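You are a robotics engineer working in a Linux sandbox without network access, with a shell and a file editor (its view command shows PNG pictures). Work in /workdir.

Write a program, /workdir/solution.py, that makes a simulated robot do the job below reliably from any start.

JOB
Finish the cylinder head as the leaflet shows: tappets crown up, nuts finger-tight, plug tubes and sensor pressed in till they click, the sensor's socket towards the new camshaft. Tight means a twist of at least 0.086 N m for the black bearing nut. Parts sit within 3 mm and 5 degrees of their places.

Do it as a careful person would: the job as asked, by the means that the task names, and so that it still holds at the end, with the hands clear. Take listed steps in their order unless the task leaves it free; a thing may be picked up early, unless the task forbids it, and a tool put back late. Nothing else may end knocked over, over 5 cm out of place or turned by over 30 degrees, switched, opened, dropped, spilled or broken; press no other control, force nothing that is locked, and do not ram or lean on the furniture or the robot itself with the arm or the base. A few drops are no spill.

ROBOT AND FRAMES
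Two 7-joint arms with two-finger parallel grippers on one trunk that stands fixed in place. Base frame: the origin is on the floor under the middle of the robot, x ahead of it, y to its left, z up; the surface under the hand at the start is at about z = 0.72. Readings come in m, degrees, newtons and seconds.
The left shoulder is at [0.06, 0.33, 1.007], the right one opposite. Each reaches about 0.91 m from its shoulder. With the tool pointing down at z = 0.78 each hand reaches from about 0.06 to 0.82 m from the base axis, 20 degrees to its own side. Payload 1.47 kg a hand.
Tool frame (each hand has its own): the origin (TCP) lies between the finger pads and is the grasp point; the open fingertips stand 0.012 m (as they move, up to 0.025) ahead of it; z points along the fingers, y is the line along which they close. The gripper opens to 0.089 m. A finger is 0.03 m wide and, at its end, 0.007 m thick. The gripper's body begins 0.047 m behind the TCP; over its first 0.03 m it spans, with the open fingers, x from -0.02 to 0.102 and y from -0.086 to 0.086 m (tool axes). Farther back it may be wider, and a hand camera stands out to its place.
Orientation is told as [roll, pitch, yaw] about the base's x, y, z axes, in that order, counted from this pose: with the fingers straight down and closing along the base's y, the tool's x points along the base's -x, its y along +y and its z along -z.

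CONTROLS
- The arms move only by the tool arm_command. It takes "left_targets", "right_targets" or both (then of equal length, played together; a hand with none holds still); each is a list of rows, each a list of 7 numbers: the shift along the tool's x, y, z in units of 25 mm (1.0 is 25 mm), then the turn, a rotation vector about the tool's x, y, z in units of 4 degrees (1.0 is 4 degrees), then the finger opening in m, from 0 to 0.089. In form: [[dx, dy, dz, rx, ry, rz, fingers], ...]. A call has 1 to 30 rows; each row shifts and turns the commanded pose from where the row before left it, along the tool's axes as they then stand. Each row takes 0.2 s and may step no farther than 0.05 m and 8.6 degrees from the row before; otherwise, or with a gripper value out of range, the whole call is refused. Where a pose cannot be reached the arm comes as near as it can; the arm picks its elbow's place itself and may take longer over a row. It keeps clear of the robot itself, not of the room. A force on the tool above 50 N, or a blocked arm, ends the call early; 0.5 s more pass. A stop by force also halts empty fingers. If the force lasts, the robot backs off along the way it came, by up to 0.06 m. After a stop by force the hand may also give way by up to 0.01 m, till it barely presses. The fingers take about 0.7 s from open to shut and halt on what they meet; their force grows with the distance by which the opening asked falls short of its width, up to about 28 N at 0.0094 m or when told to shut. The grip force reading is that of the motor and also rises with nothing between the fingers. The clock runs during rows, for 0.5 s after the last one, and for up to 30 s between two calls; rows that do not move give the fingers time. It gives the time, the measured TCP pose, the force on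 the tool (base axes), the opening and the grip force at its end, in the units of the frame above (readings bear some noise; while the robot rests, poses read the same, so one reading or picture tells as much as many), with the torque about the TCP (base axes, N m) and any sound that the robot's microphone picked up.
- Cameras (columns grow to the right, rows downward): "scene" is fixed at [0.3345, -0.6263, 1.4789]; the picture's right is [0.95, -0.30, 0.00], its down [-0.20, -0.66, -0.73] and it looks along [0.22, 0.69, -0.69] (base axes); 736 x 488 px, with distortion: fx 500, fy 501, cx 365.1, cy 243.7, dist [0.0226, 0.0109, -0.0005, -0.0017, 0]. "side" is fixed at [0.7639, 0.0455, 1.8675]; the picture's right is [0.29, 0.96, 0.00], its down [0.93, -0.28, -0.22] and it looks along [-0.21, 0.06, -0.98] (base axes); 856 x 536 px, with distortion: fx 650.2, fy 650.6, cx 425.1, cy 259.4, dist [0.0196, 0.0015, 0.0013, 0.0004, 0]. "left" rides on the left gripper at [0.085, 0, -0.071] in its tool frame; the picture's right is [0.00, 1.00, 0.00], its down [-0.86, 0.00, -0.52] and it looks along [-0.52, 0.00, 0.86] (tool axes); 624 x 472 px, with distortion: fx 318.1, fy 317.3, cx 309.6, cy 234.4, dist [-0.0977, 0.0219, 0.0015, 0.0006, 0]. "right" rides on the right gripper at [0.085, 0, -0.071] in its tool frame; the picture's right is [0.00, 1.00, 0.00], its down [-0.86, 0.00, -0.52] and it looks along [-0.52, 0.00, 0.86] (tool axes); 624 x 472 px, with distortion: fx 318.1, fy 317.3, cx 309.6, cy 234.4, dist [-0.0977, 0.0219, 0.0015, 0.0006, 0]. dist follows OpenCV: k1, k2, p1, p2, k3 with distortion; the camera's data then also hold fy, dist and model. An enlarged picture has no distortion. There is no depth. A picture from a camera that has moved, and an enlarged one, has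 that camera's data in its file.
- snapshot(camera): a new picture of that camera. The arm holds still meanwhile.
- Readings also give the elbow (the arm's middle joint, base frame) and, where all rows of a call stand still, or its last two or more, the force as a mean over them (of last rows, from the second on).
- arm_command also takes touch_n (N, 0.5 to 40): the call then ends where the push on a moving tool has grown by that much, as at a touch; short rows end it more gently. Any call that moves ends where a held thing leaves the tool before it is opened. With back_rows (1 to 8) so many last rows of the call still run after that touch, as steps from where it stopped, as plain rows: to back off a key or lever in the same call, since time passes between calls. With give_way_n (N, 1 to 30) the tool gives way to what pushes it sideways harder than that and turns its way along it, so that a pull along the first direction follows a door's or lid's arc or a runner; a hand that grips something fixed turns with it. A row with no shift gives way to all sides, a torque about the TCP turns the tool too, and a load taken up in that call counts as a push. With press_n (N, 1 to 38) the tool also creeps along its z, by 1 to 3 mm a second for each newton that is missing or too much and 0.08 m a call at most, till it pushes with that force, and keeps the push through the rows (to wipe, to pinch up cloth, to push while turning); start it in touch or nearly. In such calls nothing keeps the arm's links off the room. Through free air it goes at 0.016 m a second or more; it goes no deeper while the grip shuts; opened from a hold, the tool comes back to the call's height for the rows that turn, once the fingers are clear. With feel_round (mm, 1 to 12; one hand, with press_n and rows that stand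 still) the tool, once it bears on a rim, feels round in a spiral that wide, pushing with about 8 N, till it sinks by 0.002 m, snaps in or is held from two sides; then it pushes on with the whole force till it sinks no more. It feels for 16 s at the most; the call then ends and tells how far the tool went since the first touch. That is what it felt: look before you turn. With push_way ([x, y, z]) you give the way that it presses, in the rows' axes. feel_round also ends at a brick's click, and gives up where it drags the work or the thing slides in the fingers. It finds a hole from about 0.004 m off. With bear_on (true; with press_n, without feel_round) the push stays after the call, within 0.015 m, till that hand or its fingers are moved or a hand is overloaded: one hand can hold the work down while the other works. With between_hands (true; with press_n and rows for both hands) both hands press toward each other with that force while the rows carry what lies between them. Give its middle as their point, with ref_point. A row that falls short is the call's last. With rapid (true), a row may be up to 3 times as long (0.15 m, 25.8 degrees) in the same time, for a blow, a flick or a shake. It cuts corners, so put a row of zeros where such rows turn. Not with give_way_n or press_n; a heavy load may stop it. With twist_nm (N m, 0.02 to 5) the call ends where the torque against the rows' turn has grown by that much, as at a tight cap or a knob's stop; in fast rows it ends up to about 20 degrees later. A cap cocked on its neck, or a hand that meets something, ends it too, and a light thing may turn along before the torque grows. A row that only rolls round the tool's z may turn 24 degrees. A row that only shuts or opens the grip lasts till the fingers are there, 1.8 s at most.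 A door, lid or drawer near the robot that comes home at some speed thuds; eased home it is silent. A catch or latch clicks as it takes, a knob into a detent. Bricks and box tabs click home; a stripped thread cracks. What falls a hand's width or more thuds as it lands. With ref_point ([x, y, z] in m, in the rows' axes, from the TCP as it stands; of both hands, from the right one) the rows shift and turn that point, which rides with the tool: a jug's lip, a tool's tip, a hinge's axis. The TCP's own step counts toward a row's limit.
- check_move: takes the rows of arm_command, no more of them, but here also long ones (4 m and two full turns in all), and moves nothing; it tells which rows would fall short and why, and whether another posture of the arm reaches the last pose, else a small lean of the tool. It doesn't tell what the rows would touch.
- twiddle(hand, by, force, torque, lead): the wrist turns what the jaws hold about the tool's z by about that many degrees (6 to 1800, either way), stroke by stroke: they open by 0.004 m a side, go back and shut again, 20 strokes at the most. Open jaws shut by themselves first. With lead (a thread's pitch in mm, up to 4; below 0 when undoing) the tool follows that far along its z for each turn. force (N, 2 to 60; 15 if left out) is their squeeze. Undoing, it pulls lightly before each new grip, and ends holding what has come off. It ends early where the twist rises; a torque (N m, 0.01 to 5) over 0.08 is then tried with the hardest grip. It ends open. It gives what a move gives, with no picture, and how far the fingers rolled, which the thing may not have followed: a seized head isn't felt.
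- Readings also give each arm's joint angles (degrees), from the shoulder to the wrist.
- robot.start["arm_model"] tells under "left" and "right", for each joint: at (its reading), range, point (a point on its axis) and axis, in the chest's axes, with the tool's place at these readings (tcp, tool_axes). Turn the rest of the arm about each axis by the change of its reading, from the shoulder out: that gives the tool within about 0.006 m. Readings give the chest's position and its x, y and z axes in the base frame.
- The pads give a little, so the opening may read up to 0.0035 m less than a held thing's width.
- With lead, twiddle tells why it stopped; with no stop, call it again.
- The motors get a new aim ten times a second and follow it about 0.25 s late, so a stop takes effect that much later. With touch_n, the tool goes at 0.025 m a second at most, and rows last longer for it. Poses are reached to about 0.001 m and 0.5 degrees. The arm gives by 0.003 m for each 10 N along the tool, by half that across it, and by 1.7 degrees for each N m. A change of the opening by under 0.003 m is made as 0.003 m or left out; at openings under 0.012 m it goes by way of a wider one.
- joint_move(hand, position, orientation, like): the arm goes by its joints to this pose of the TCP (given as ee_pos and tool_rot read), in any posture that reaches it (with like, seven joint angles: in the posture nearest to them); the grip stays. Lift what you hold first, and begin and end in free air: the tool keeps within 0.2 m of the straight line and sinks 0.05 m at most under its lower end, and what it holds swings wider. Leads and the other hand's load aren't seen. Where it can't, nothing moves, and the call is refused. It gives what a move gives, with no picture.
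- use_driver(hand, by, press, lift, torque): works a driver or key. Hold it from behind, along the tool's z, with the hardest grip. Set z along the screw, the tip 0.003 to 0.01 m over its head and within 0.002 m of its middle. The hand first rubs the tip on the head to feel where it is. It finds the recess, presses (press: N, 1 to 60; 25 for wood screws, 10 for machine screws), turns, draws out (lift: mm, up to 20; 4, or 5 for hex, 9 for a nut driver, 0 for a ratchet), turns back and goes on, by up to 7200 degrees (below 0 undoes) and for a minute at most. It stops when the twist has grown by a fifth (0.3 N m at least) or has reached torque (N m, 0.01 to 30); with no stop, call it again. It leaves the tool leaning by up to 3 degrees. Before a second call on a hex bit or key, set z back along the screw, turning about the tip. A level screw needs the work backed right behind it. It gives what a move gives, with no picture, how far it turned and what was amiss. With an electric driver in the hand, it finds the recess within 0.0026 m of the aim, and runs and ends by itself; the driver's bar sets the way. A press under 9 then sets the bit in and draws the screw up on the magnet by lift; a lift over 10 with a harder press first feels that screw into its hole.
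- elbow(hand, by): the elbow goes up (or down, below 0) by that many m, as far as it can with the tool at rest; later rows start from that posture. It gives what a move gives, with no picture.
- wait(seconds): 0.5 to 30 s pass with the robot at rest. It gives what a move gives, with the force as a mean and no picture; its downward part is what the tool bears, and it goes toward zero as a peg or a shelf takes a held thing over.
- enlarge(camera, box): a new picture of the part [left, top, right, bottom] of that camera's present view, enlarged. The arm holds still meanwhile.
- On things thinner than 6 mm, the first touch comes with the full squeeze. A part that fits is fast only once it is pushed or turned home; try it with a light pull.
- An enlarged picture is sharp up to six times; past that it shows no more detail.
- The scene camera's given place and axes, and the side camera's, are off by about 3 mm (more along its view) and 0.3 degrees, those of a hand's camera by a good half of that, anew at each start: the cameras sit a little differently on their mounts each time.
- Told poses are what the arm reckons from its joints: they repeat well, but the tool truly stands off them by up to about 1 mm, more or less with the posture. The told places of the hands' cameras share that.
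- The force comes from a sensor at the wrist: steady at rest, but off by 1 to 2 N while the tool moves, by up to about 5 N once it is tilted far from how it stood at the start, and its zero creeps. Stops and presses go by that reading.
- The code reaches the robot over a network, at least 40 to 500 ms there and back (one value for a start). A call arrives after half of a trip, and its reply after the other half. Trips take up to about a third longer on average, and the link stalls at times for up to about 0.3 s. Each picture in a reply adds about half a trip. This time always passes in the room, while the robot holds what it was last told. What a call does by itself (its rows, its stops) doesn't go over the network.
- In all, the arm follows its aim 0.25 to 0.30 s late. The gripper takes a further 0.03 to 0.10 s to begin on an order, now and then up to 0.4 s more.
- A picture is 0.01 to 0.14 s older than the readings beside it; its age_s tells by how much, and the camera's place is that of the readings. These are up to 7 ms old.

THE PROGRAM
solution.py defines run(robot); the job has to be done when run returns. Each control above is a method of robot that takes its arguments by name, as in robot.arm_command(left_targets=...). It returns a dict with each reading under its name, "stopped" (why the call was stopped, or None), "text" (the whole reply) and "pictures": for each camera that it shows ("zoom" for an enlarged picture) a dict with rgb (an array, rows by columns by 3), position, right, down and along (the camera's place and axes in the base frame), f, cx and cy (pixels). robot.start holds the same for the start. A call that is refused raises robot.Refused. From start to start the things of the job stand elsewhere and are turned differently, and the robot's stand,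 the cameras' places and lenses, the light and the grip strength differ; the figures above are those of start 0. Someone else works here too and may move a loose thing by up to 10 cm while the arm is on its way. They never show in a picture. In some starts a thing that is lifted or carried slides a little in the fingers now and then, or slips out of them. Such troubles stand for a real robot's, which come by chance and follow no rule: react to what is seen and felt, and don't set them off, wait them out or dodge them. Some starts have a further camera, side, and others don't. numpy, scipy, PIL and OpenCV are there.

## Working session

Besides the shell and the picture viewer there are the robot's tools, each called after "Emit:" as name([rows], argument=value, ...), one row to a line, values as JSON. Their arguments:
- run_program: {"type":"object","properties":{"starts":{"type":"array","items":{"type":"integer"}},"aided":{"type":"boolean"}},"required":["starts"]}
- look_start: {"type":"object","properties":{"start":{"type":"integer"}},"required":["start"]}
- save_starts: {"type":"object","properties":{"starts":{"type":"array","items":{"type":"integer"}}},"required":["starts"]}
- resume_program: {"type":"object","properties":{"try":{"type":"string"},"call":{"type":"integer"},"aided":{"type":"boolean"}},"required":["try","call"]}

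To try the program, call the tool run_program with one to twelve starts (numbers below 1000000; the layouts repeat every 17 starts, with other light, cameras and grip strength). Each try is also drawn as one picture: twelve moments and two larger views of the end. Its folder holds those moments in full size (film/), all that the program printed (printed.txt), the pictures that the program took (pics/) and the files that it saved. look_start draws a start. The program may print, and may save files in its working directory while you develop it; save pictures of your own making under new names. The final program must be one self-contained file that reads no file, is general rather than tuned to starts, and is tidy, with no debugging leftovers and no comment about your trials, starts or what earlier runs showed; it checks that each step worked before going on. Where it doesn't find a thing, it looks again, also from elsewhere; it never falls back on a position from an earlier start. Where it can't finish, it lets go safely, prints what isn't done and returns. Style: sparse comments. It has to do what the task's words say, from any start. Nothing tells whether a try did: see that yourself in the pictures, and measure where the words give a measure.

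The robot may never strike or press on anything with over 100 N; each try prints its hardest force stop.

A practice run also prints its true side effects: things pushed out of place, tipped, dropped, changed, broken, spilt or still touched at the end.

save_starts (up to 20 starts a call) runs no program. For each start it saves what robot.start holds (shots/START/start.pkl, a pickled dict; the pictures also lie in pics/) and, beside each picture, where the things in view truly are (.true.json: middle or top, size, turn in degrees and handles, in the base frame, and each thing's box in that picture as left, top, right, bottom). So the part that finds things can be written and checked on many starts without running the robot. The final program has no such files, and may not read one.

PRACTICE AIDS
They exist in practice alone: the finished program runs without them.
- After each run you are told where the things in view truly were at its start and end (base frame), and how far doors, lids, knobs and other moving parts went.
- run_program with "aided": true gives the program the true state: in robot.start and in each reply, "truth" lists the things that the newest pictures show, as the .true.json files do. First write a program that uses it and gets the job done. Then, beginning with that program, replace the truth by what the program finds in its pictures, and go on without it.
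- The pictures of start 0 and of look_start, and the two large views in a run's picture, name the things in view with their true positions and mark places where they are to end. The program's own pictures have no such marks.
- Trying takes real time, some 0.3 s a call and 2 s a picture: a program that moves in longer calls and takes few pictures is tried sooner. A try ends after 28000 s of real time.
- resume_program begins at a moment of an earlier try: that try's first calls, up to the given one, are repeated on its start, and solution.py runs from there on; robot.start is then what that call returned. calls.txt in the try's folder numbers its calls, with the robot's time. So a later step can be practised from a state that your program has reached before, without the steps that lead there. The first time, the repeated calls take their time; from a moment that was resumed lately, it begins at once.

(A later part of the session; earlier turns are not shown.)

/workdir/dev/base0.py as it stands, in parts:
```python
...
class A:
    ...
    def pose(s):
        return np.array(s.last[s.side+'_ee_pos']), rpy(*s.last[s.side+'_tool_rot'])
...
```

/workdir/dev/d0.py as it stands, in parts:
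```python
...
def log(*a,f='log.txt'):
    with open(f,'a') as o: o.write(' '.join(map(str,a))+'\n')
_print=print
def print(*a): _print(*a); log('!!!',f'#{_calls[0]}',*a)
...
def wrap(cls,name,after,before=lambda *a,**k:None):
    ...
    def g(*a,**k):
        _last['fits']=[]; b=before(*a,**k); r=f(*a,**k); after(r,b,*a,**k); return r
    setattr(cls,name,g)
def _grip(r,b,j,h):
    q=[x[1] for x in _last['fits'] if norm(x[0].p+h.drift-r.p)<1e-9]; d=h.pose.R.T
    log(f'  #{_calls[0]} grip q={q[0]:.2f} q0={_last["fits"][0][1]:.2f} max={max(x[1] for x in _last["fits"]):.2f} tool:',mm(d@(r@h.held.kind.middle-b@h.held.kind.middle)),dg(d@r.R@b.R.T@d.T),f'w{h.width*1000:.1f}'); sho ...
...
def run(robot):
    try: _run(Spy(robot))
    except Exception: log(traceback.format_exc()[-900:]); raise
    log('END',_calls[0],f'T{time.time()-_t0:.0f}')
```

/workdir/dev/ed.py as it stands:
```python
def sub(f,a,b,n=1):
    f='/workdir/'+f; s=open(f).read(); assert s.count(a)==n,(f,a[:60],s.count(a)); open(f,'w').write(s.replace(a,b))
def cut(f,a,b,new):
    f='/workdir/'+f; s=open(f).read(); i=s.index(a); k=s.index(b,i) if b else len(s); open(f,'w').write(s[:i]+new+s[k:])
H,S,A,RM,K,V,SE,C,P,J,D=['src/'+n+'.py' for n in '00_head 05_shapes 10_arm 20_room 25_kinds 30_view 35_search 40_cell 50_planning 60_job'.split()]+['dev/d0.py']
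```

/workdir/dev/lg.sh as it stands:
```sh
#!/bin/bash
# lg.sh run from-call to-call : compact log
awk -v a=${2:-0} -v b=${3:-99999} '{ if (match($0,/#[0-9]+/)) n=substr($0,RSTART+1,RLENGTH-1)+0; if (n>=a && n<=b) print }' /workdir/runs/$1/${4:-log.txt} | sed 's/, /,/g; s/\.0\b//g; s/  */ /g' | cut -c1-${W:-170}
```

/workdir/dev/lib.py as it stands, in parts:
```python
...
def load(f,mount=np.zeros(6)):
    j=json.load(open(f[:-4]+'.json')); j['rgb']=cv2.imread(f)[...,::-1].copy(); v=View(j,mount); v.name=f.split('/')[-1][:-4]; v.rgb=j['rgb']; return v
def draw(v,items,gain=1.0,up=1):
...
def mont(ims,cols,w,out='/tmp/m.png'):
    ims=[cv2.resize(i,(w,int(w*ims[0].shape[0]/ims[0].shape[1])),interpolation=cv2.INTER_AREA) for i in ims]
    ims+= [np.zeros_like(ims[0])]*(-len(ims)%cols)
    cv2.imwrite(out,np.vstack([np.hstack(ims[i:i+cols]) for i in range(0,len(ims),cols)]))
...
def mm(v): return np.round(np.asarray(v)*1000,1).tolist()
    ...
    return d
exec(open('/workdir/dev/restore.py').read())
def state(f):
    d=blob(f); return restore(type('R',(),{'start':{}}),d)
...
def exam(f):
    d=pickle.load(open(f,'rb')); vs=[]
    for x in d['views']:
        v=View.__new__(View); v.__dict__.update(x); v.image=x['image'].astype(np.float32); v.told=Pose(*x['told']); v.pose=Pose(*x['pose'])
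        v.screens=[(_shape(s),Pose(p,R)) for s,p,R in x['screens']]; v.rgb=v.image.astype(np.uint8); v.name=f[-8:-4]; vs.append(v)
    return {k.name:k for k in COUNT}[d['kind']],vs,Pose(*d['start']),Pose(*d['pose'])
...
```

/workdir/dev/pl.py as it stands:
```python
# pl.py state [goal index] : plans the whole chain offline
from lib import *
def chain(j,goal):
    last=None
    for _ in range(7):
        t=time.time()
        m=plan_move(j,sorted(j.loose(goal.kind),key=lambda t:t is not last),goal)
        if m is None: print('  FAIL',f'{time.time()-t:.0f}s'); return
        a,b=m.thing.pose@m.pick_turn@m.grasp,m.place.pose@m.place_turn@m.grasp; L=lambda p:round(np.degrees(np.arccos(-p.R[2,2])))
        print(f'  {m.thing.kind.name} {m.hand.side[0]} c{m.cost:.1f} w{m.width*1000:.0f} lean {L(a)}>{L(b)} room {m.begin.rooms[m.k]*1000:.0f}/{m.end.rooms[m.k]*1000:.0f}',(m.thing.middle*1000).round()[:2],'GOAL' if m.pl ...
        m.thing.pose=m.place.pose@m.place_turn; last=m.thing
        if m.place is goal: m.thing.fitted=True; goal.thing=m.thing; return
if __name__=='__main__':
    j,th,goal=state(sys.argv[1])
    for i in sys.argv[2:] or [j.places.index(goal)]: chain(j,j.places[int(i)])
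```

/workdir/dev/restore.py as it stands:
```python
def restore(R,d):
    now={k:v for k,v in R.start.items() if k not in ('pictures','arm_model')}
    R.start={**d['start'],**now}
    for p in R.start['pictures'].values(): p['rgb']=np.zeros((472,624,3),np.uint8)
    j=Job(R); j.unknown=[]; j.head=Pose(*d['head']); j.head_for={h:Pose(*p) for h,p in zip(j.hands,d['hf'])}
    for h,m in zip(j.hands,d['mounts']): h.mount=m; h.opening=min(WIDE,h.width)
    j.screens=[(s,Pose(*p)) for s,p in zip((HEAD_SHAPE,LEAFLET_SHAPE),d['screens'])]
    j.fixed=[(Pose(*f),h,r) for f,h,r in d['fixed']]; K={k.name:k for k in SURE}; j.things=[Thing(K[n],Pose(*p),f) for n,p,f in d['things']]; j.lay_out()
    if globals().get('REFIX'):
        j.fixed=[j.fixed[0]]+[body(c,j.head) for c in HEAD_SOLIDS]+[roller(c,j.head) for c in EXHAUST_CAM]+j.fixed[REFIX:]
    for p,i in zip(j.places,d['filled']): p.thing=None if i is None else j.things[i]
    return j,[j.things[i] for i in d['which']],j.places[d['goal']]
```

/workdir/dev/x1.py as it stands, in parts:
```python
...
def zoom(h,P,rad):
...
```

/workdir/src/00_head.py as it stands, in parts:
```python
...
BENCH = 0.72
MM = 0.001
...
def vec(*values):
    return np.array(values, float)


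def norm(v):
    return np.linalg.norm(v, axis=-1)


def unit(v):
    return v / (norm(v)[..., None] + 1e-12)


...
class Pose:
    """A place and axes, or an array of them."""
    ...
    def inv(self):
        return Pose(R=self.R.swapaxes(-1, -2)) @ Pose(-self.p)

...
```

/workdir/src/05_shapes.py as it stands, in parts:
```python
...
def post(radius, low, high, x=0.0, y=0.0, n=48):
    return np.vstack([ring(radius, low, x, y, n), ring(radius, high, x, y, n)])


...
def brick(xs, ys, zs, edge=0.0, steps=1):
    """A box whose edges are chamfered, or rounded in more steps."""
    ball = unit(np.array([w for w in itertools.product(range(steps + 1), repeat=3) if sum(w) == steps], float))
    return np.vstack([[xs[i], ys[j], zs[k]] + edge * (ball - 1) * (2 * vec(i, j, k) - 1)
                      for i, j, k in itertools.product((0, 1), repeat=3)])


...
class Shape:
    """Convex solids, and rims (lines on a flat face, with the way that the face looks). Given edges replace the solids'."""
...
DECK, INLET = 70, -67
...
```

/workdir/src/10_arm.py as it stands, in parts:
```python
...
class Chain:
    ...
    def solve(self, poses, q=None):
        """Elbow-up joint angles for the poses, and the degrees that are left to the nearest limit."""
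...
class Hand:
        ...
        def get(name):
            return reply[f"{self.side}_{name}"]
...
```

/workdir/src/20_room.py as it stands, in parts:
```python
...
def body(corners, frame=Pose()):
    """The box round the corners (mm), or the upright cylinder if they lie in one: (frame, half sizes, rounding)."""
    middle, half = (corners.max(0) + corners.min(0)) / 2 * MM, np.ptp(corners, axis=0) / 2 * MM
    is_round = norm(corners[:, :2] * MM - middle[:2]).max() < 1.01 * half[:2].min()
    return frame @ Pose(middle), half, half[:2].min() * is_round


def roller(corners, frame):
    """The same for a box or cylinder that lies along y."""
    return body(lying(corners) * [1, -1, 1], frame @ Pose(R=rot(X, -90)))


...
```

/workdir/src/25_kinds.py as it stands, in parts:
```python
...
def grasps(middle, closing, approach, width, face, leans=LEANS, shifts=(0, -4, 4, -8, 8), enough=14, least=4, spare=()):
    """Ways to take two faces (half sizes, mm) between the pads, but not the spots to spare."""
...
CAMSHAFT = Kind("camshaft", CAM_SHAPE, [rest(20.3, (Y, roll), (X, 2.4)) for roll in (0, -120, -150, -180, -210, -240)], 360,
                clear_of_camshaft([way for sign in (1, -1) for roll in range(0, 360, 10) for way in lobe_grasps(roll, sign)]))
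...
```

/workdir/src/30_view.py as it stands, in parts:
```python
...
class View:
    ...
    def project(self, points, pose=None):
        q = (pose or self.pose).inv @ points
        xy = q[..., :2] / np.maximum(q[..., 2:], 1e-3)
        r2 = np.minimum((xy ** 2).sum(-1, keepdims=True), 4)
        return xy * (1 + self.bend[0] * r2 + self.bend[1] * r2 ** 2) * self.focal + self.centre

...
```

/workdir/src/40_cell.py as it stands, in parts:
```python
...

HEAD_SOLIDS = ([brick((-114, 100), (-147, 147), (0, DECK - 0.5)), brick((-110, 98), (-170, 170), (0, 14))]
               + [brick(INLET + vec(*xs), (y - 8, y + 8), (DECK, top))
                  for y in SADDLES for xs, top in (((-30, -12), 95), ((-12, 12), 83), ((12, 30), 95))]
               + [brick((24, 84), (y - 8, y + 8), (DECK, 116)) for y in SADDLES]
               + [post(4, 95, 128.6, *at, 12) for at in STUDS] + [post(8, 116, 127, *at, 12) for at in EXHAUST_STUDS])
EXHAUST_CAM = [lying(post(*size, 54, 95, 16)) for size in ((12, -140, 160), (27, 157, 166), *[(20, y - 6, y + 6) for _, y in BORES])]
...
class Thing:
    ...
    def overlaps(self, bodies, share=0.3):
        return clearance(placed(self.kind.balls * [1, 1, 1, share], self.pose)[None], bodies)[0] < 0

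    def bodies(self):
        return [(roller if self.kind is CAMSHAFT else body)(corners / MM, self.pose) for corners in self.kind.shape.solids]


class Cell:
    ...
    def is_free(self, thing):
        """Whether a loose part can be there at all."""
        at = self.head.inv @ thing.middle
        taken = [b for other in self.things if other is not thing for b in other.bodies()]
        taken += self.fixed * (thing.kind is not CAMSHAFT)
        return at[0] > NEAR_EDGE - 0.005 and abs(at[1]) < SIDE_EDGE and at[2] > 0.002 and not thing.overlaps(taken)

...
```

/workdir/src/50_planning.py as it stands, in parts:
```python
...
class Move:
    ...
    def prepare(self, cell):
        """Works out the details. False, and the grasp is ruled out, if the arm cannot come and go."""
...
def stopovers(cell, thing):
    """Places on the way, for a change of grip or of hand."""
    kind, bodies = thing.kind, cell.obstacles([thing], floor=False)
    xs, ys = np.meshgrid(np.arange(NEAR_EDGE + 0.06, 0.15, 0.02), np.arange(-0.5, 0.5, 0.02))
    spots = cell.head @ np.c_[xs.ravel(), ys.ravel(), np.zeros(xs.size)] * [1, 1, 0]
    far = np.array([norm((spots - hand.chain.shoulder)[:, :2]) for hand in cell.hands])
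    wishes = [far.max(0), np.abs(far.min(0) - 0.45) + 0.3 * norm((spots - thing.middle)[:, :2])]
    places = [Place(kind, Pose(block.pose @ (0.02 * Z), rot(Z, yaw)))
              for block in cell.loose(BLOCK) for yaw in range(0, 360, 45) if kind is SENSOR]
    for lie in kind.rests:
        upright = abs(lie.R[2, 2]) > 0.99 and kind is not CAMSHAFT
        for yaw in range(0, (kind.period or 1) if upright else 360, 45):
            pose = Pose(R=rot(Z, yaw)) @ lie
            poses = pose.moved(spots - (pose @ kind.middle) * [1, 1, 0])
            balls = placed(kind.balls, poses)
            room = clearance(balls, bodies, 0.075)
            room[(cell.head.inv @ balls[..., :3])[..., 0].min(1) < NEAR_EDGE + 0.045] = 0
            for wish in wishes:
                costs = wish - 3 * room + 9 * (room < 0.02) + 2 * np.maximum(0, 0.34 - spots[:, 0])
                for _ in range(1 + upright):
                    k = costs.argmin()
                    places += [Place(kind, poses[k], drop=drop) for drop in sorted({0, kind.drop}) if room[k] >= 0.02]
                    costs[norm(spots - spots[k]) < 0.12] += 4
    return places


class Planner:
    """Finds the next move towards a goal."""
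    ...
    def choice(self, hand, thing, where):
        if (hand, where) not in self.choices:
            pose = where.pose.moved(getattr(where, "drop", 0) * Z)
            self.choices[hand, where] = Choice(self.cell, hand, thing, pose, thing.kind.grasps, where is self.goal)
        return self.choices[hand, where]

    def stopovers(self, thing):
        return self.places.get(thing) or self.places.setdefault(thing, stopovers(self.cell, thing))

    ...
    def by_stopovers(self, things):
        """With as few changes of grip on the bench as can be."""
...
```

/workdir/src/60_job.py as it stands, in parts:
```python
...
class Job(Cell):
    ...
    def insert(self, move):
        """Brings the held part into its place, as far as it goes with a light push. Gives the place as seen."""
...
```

```bash
cd /workdir; python3 - <<'E'
import sys; sys.path.insert(0,'dev')
from ed import *
sub(D,"r=f(*a,**k); after(r,b,*a,**k); return r","r=f(*a,**k)\n        try: after(r,b,*a,**k)\n        except Exception as e: log('devbug',name,repr(e)[:80])\n        return r")
sub(D,"q=[x[1] for x in _last['fits'] if norm(x[0].p+h.drift-r.p)<1e-9]","q=[x[1] for x in _last['fits'] if np.array_equal(x[0].R,r.R)]")
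sub(D,"except Exception: log(traceback.format_exc()[-900:]); raise","except Exception as e: log(traceback.format_exc()[-900:]); _print('CRASH',repr(e)[:100])")
E
python3 dev/sum.py 027 | cut -c1-900; W=170 dev/lg.sh 027_start36 250 800 | grep -i "cam\|!!!\|thud\|left the" | grep -v "seen\|exam.*False" | sed 's/grasp.*\] via/via/; s/{.*} 3//' | head -30
```

```text
027_start26 <aft z1.0><sor z-0.05><sor z-0.04><sor z-0.05><sor z-0.04>x<sor z-0.05> 0rf 1l 2l 3l 4l 5rf<sor z-0.05><sor z-0.05><sor z-0.05>x {SKIP a sensor was not found} 7r 8r 9r 10rf 11r {IndexError: list index out of range}
027_start36 <aft z1.0> 0rf 1r 2l[thud/crack #117] {#117 a tappet slipped}<pet z1.0> 2l 3l 4l 5l 6rv 6rf 7lv 7ld {#346 a camshaft slipped}<aft z0.98> 7ld<aft z0.99> 7ld<aft z0.99> 7ld<aft z0.98> 7ld<aft z0.98> 7ld<aft z0.99> 7ld<aft z0.99> 7ld<aft z0.99> 7ld<aft z0.99> 7ld<aft z0.98> 7ld<aft z0.99> 7ld<aft z1.0> 7ld {#629 the left arm does not get there.}<aft z0.99> 7ld<aft z0.99> 7ld<aft z0.99> 7ld<aft z0.99> 7ld<aft z0.99> 7ld<aft z0.99> 7ld<aft z0.98> {SKIP a camshaft could not be fitted} 8r 9r 10r 11r {IndexError: list index out of range}
027_start40 <aft z0.99> 0r 1r 2lf 3l 4lf 5l 6rv 6rv 6rf 7ld<aft z0.99> 7r 8r 9r 10r 11r {IndexError: list index out of range}
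027_start47 <aft z1.0> 0r 1lf 2l {#132 a tappet slipped}<pet z1.0> 2l 3lf 4l 5l 6rv 6r 7r 8r 9r {#374 a bearing cap slipped}<cap z1.0> 9r 10r 11r[thud/crack #457] {#457 a nut slipped}<nut z-0.06> 11r {IndexError: list index out of range}
#303 CAMSHAFT 7 left cost 2.3 from [773.6,174.7,733.2] via plug tube [512.7,208.4,732.4] z0 drop0 drag0 plan 14s T538
#328 CAMSHAFT 7 left cost 14.7 from [808.6,-29.9,740.8] via camshaft [816.8,183,740.3] z1 drop0 drag1 plan 9s T576
!!! #346 Trying again: a camshaft slipped out of the fingers.
 #355 examine camshaft True [818.8,42,739.7] moved [0.2,-0.2,-1.1] z [0.17,0.03,0.98] 
#355 CAMSHAFT 7 left cost 11.6 from [818.8,42,739.7] via camshaft [824,154.8,739.2] z1 drop0 drag1 plan 10s T660
 #381 examine camshaft True [825.3,141.3,739.8] moved [0.3,-0.1,-1.1] z [0.15,0.03,0.99] 
#381 CAMSHAFT 7 left cost 11.5 from [825.3,141.3,739.8] via camshaft [827.1,179.2,739.3] z1 drop0 drag1 plan 34s T784
 #405 examine camshaft True [827.9,165.8,739.7] moved [-0.2,-0.3,-1.1] z [0.17,0.03,0.99] 
#405 CAMSHAFT 7 left cost 12.2 from [827.9,165.8,739.7] via camshaft [832,253.7,739.2] z1 drop0 drag1 plan 16s T886
 #431 examine camshaft True [831,240.9,739.9] moved [0.2,-0.4,-0.9] z [0.21,0.03,0.98] 
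#431 CAMSHAFT 7 left cost 7.3 from [831,240.9,739.9] via camshaft [830.5,228.9,739.4] z1 drop0 drag1 plan 17s T988
 #451 examine camshaft True [832,215.9,739.9] moved [0.1,0.2,-1] z [0.17,0.03,0.98] 
#451 CAMSHAFT 7 left cost 7.2 from [832,215.9,739.9] via camshaft [835.4,278.8,739.3] z1 drop0 drag1 plan 15s T1059
 #476 examine camshaft True [837.7,265.5,739.6] moved [0.2,0.1,-1.2] z [0.16,0.03,0.99] 
#476 CAMSHAFT 7 left cost 5.3 from [837.7,265.5,739.6] via camshaft [840.3,303.4,739.1] z1 drop0 drag1 plan 21s T1141
 #500 examine camshaft True [841.2,289.8,739.7] moved [-0.1,-0.1,-1.1] z [0.15,0.03,0.99] 
#500 CAMSHAFT 7 left cost 4.8 from [841.2,289.8,739.7] via camshaft [846,352.6,739.2] z1 drop0 drag1 plan 24s T1233
 #520 examine camshaft True [846.8,339.7,739.5] moved [0.3,-0.3,-1.3] z [0.17,0.03,0.99] 
#520 CAMSHAFT 7 left cost 3.8 from [846.8,339.7,739.5] via camshaft [849.9,377.5,739] z1 drop0 drag1 plan 28s T1344
 #544 examine camshaft True [852.3,363.8,739.8] moved [0.2,0.2,-1] z [0.16,0.02,0.99] 
#544 CAMSHAFT 7 left cost 3.9 from [852.3,363.8,739.8] via camshaft [855.9,401.6,739.3] z1 drop0 drag1 plan 22s T1446
 #567 examine camshaft True [857.7,388.1,739.8] moved [0.1,0,-1.1] z [0.17,0.02,0.98] 
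#567 CAMSHAFT 7 left cost 4.2 from [857.7,388.1,739.8] via camshaft [861.9,425.9,739.2] z1 drop0 drag1 plan 16s T1530
 #594 examine camshaft True [863.1,412.7,739.6] moved [0.2,-0.1,-1.2] z [0.15,0.02,0.99] 
#594 CAMSHAFT 7 left cost 4 from [863.1,412.7,739.6] via camshaft [867.9,450.4,739.1] z1 drop0 drag1 plan 18s T1621
 #619 examine camshaft True [867.6,436.7,740.8] moved [0.5,0.2,0] z [0.01,0.04,1] 
#619 CAMSHAFT 7 left cost 5.6 from [867.6,436.7,740.8] via camshaft [862.9,400,740.3] z1 drop0 drag1 plan 15s T1710
!!! #629 Trying again: the left arm does not get there.
 #637 examine camshaft True [867.8,436.6,740] moved [0.2,-0.1,-0.9] z [0.16,0.02,0.99] 
#639 CAMSHAFT 7 left cost 7.2 from [867.8,436.6,740] via camshaft [863,399.9,739.5] z1 drop0 drag1 plan 28s T1820
```

```bash
cd /workdir; W=130 dev/lg.sh 027_start26 0 110 | grep "sensor" | head -3; cd dev; cat > a.py <<'E'
from lib import *
j,th,goal=state('../runs/027_start36/state07_0544.pkl')
cam=th[0]; P=Planner(j,goal); c=P.choice(j.left,cam,cam); print('takes',np.isfinite(c.costs).sum(),len(P.stopovers(cam)))
L=P.by_stopovers(th); print(len(L))
for _ in range(4):
    L=P.by_stopovers(th)
    if not L: break
    cost,m=min(L,key=lambda l:l[0]); ok=m.prepare(j); tool=cam.pose@m.grasp
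    print(round(cost,1),ok,mm(m.place.pose.p),tool.R[:,2].round(2),np.isfinite(m.begin.costs[m.k]),np.isfinite(m.end.costs[m.k]))
for k in np.flatnonzero(np.isfinite(c.costs))[:6]:
    print(k,(cam.pose@CAMSHAFT.grasps.poses[k]).R[:,2].round(2),CAMSHAFT.grasps.widths[k],sum(np.isfinite(P.choice(j.left,cam,p).costs[k]) for p in P.stopovers(cam)))
j,th,goal=state(sorted(glob.glob('../runs/027_start26/state00*'))[0])
k,vs,a,p=exam(sorted(glob.glob('../runs/027_start26/exam*'))[1]); t=Thing(k,p); print(mm(t.middle),[(o.kind.name,mm(o.middle)) for o in j.things if t.overlaps(o.bodies())],[(mm(b[0].p),mm(b[1])) for b in j.fixed if t.overlaps([b])])
mont([draw(v,[(k.shape,p)],1.5) for v in vs],3,400)
E
rm -f /tmp/m.png; python3 a.py
```

```text
 #64 seen {'camshaft': 1,'sensor': 0,'block': 1,'plug tube': 3,'tappet': 6,'bearing cap': 3,'nut': 6}
 #95 examine sensor True [668.3,-112.5,733.7] moved [-2.6,0.3,-7.2] z [0.32,-0.95,-0.05] {1: 0.25,0: 0.64,-1: 0.19} 3
 #103 examine sensor True [668.4,-112.5,733.9] moved [-2.8,12.7,-7] z [0.32,-0.95,-0.04] {1: 0.24,0: 0.64,-1: 0.21} 3
takes 72 96
0
172 [ 0.35 -0.07 -0.93] 0.029 0
173 [ 0.35 -0.07 -0.93] 0.029 0
174 [ 0.35 -0.07 -0.93] 0.029 0
175 [ 0.35 -0.07 -0.93] 0.029 0
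176 [ 0.35 -0.07 -0.93] 0.029 0
177 [ 0.35 -0.07 -0.93] 0.029 0
[668.3, -112.5, 733.7] [] [([558.6, 48.8, 727.0], [104.0, 170.0, 7.0])]
```

View /tmp/m.png

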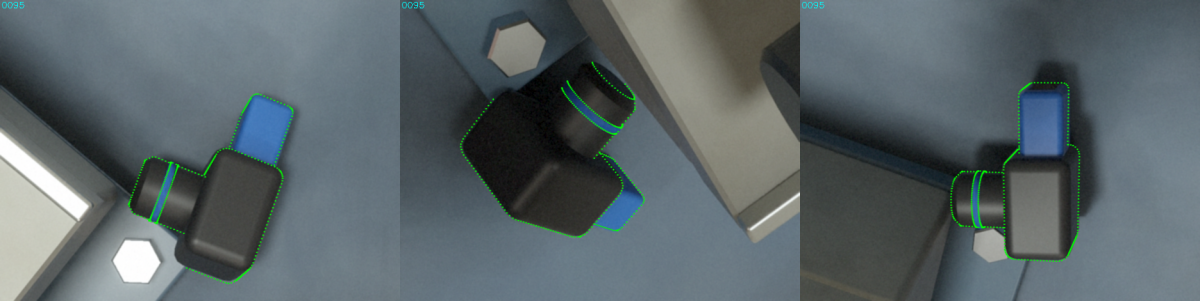

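```bash
cd /workdir/dev; cat > a.py <<'E'
from lib import *
j,th,goal=state(sorted(glob.glob('../runs/027_start26/state00*'))[0])
k,vs,a,p=exam(sorted(glob.glob('../runs/027_start26/exam*'))[1])
def tri(obs):
    A=np.zeros((3,3)); b=np.zeros(3)
    for i,u,w in obs:
        v=vs[i]; s=v.size[0]/400; d=unit(v.pose.R@np.r_[(vec(u,w)*s-v.centre)/v.focal,1]); M=np.eye(3)-np.outer(d,d); A+=M; b+=M@v.pose.p
    return np.linalg.solve(A,b)
print('bolt',mm(j.head.inv@tri([(0,137,260),(1,117,48)])))
def on(i,u,w,z):
    v=vs[i]; s=v.size[0]/400; d=v.pose.R@np.r_[(vec(u,w)*s-v.centre)/v.focal,1]; return mm(j.head.inv@(v.pose.p+d*(BENCH+z*MM-v.pose.p[2])/d[2]))[:2]
for z in (0,3,5,7): print(z,'edge -y',on(1,35,0,z),on(1,95,95,z),on(0,160,298,z),on(0,182,275,z),'edge +x',on(1,185,38,z),on(1,130,78,z),on(0,120,203,z),on(2,212,298,z),on(2,222,262,z))
print('deck corner',mm(j.head.inv@tri([(0,97,203),(1,343,232)])))
v=load(sorted(glob.glob('../runs/027_start26/pics/*zoom.png'),key=lambda f:int(f.split('/')[-1].split('_')[0]))[0])
im=draw(v,[(Shape([brick((-110,98),(-170,170),(0,5))]+[post(6.5,5,10,x,y,6) for x in (-100,88) for y in (-160,160)]),j.head)],1.5,2)
u=v.project(j.head.p)*2; cv2.imwrite('/tmp/m.png',im[max(0,int(u[1]-330)):int(u[1]+330),max(0,int(u[0]-400)):int(u[0]+400)])
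E
rm -f /tmp/m.png; python3 a.py
```

```text
bolt [78.8, -161.0, 10.0]
0 edge -y [67.3, -168.2] [90.7, -169.9] [74.2, -170.8] [81.8, -171.3] edge +x [93.0, -149.4] [92.5, -162.5] [85.3, -149.5] [55.6, -170.5] [68.7, -170.0]
3 edge -y [65.6, -168.1] [88.6, -169.7] [74.6, -170.7] [82.1, -171.2] edge +x [90.9, -149.6] [90.4, -162.4] [85.6, -149.6] [58.0, -170.6] [71.0, -170.0]
5 edge -y [64.4, -168.0] [87.2, -169.7] [74.8, -170.6] [82.3, -171.1] edge +x [89.4, -149.7] [89.0, -162.4] [85.7, -149.7] [59.6, -170.6] [72.5, -170.1]
7 edge -y [63.3, -167.9] [85.8, -169.6] [75.1, -170.5] [82.5, -171.0] edge +x [88.0, -149.8] [87.6, -162.4] [85.9, -149.8] [61.3, -170.7] [74.0, -170.1]
deck corner [88.4, -149.2, 70.7]
```

View /tmp/m.png

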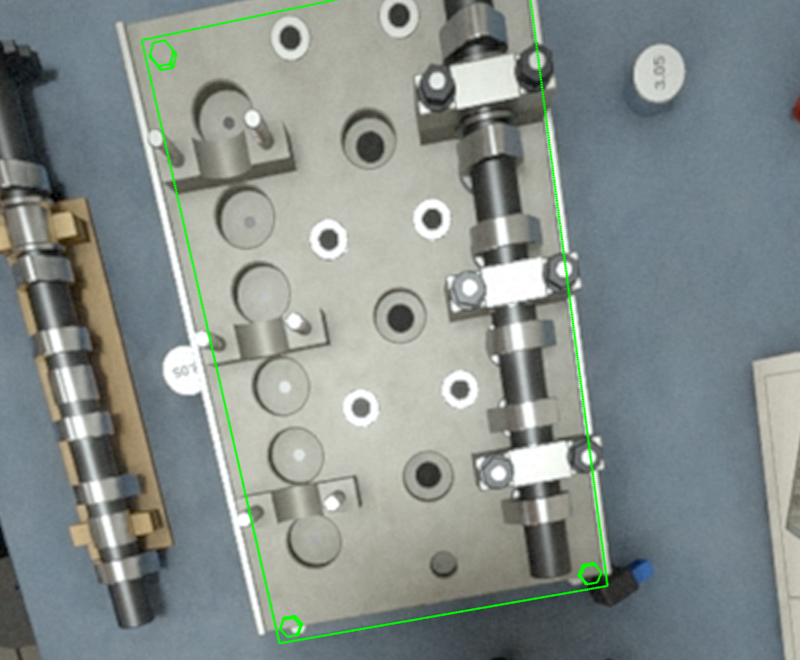

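```bash
cd /workdir/dev; cat > a.py <<'E'
from lib import *
S=Shape([brick((-104,88.5),(-149.5,149.5),(5,70)),brick((-104,88.5),(-170.5,170.5),(0,5))]+[post(6,5,10,x,y,6) for x in (-95,79) for y in (-161,161)],spacing=4)
ims=[]
for run,idx in (('027_start36',0),('027_start26',0)):
    j,th,goal=state(sorted(glob.glob(f'../runs/{run}/state00*'))[0])
    k,vs,a,p=exam(sorted(glob.glob(f'../runs/{run}/exam*'))[idx])
    for v in vs[1:]:
        v.screens=[]; ims.append(draw(v,[(S,j.head)],1.7))
mont(ims,2,640)
E
rm -f /tmp/m.png; python3 a.py
```

```text
(no output)
```

View /tmp/m.png

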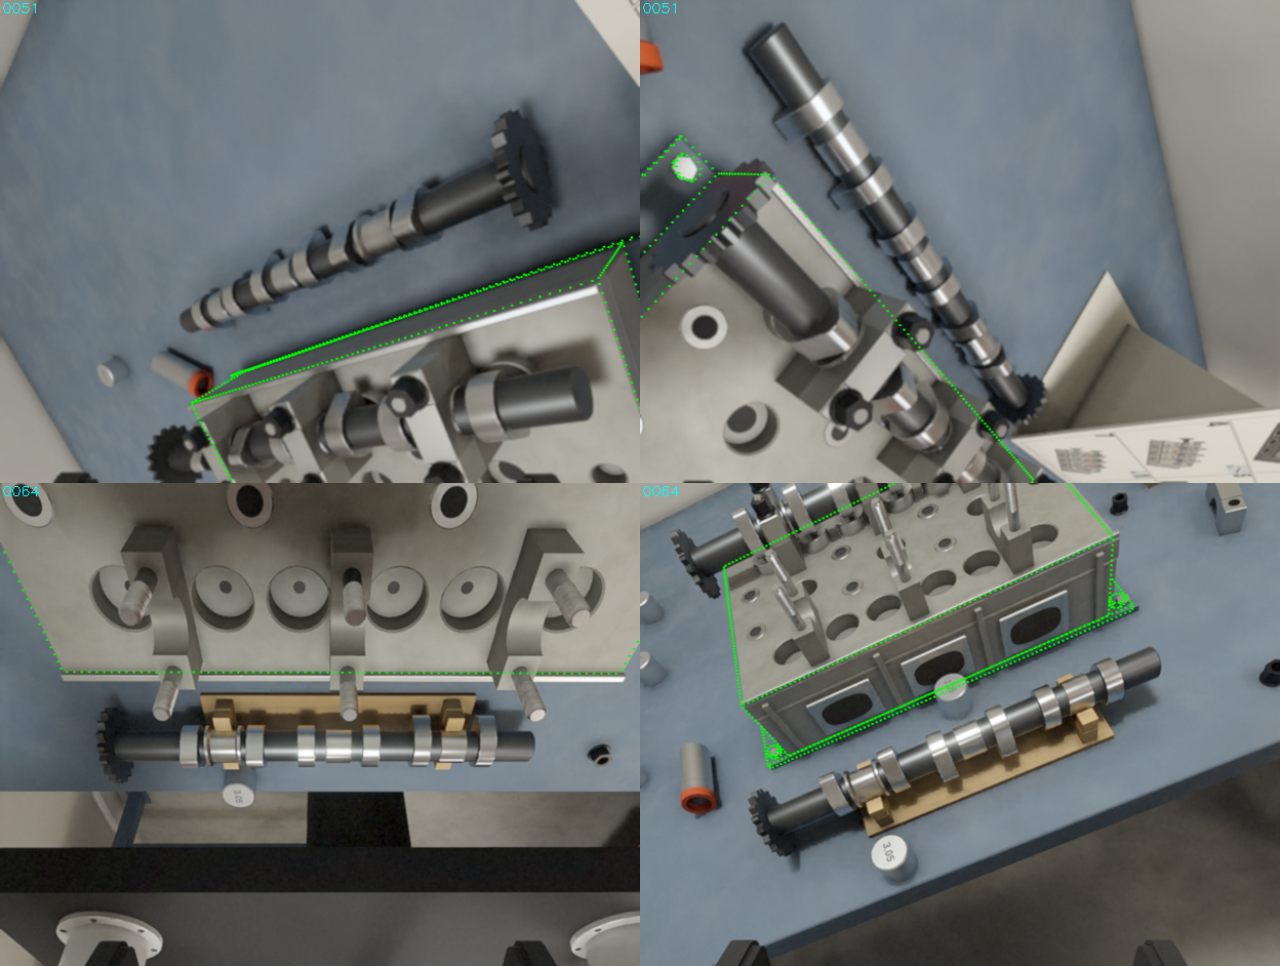

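```bash
cd /workdir/dev; python3 - <<'E'
from ed import *
sub(C,"HEAD_SOLIDS = ([brick((-114, 100), (-147, 147), (0, DECK - 0.5)), brick((-110, 98), (-170, 170), (0, 14))]","HEAD_SOLIDS = ([brick((-110.5, 89.5), (-150, 150), (0, DECK - 0.5)), brick((-105, 89.5), (-171, 171), (0, 5))]\n               + [post(6.5, 5, 10.5, x, y, 12) for x in (-95, 79) for y in (-161, 161)]")
sub(P,"    for lie in kind.rests:\n        upright","    as_it_lies = [Pose(thing.pose.p * Z, thing.pose.R)] if kind is CAMSHAFT and thing.pose.p[2] < BENCH + 0.023 else []\n    for lie in kind.rests + as_it_lies:\n        upright")
sub('dev/restore.py',"""    if globals().get('REFIX'):
        j.fixed=[j.fixed[0]]+[body(c,j.head) for c in HEAD_SOLIDS]+[roller(c,j.head) for c in EXHAUST_CAM]+j.fixed[REFIX:]
""","""    if j.fixed[2][1][2]>0.006: j.fixed[1:3]=[body(c,j.head) for c in HEAD_SOLIDS[:6]]
""")
E
cat > a.py <<'E'
from pl import *
j,th,goal=state('../runs/027_start36/state07_0405.pkl'); chain(j,goal)
j,th,goal=state(sorted(glob.glob('../runs/027_start26/state00*'))[0])
k,vs,a,p=exam(sorted(glob.glob('../runs/027_start26/exam*'))[1]); t=Thing(k,p); print(j.is_free(t)); j.things.append(t); chain(j,j.places[6])
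E
python3 a.py
```

```text
  camshaft l c13.4 w29 lean 21>21 room 8/8 [828. 166.] [601. 355. 739.] z1.0 drop0 drag0 19s
  camshaft l c9.1 w34 lean 10>0 room 8/4 [601. 368.] GOAL 1s
True
  nut r c0.7 w13 lean 0>0 room 8/8 [ 656. -182.] [ 420. -171.  720.] z1.0 drop0 drag0 6s
  FAIL 0s
```

```bash
cd /workdir; ls; wc -l src/*.py; cat dev/a.py
```

```text
dev
pics
runs
shots
solution.py
src
start0
v
   94 src/00_head.py
  123 src/05_shapes.py
  211 src/10_arm.py
   82 src/20_room.py
  122 src/25_kinds.py
  135 src/30_view.py
  111 src/35_search.py
  306 src/40_cell.py
  212 src/50_planning.py
  326 src/60_job.py
 1722 total
from pl import *
j,th,goal=state('../runs/027_start36/state07_0405.pkl'); chain(j,goal)
j,th,goal=state(sorted(glob.glob('../runs/027_start26/state00*'))[0])
k,vs,a,p=exam(sorted(glob.glob('../runs/027_start26/exam*'))[1]); t=Thing(k,p); print(j.is_free(t)); j.things.append(t); chain(j,j.places[6])
```

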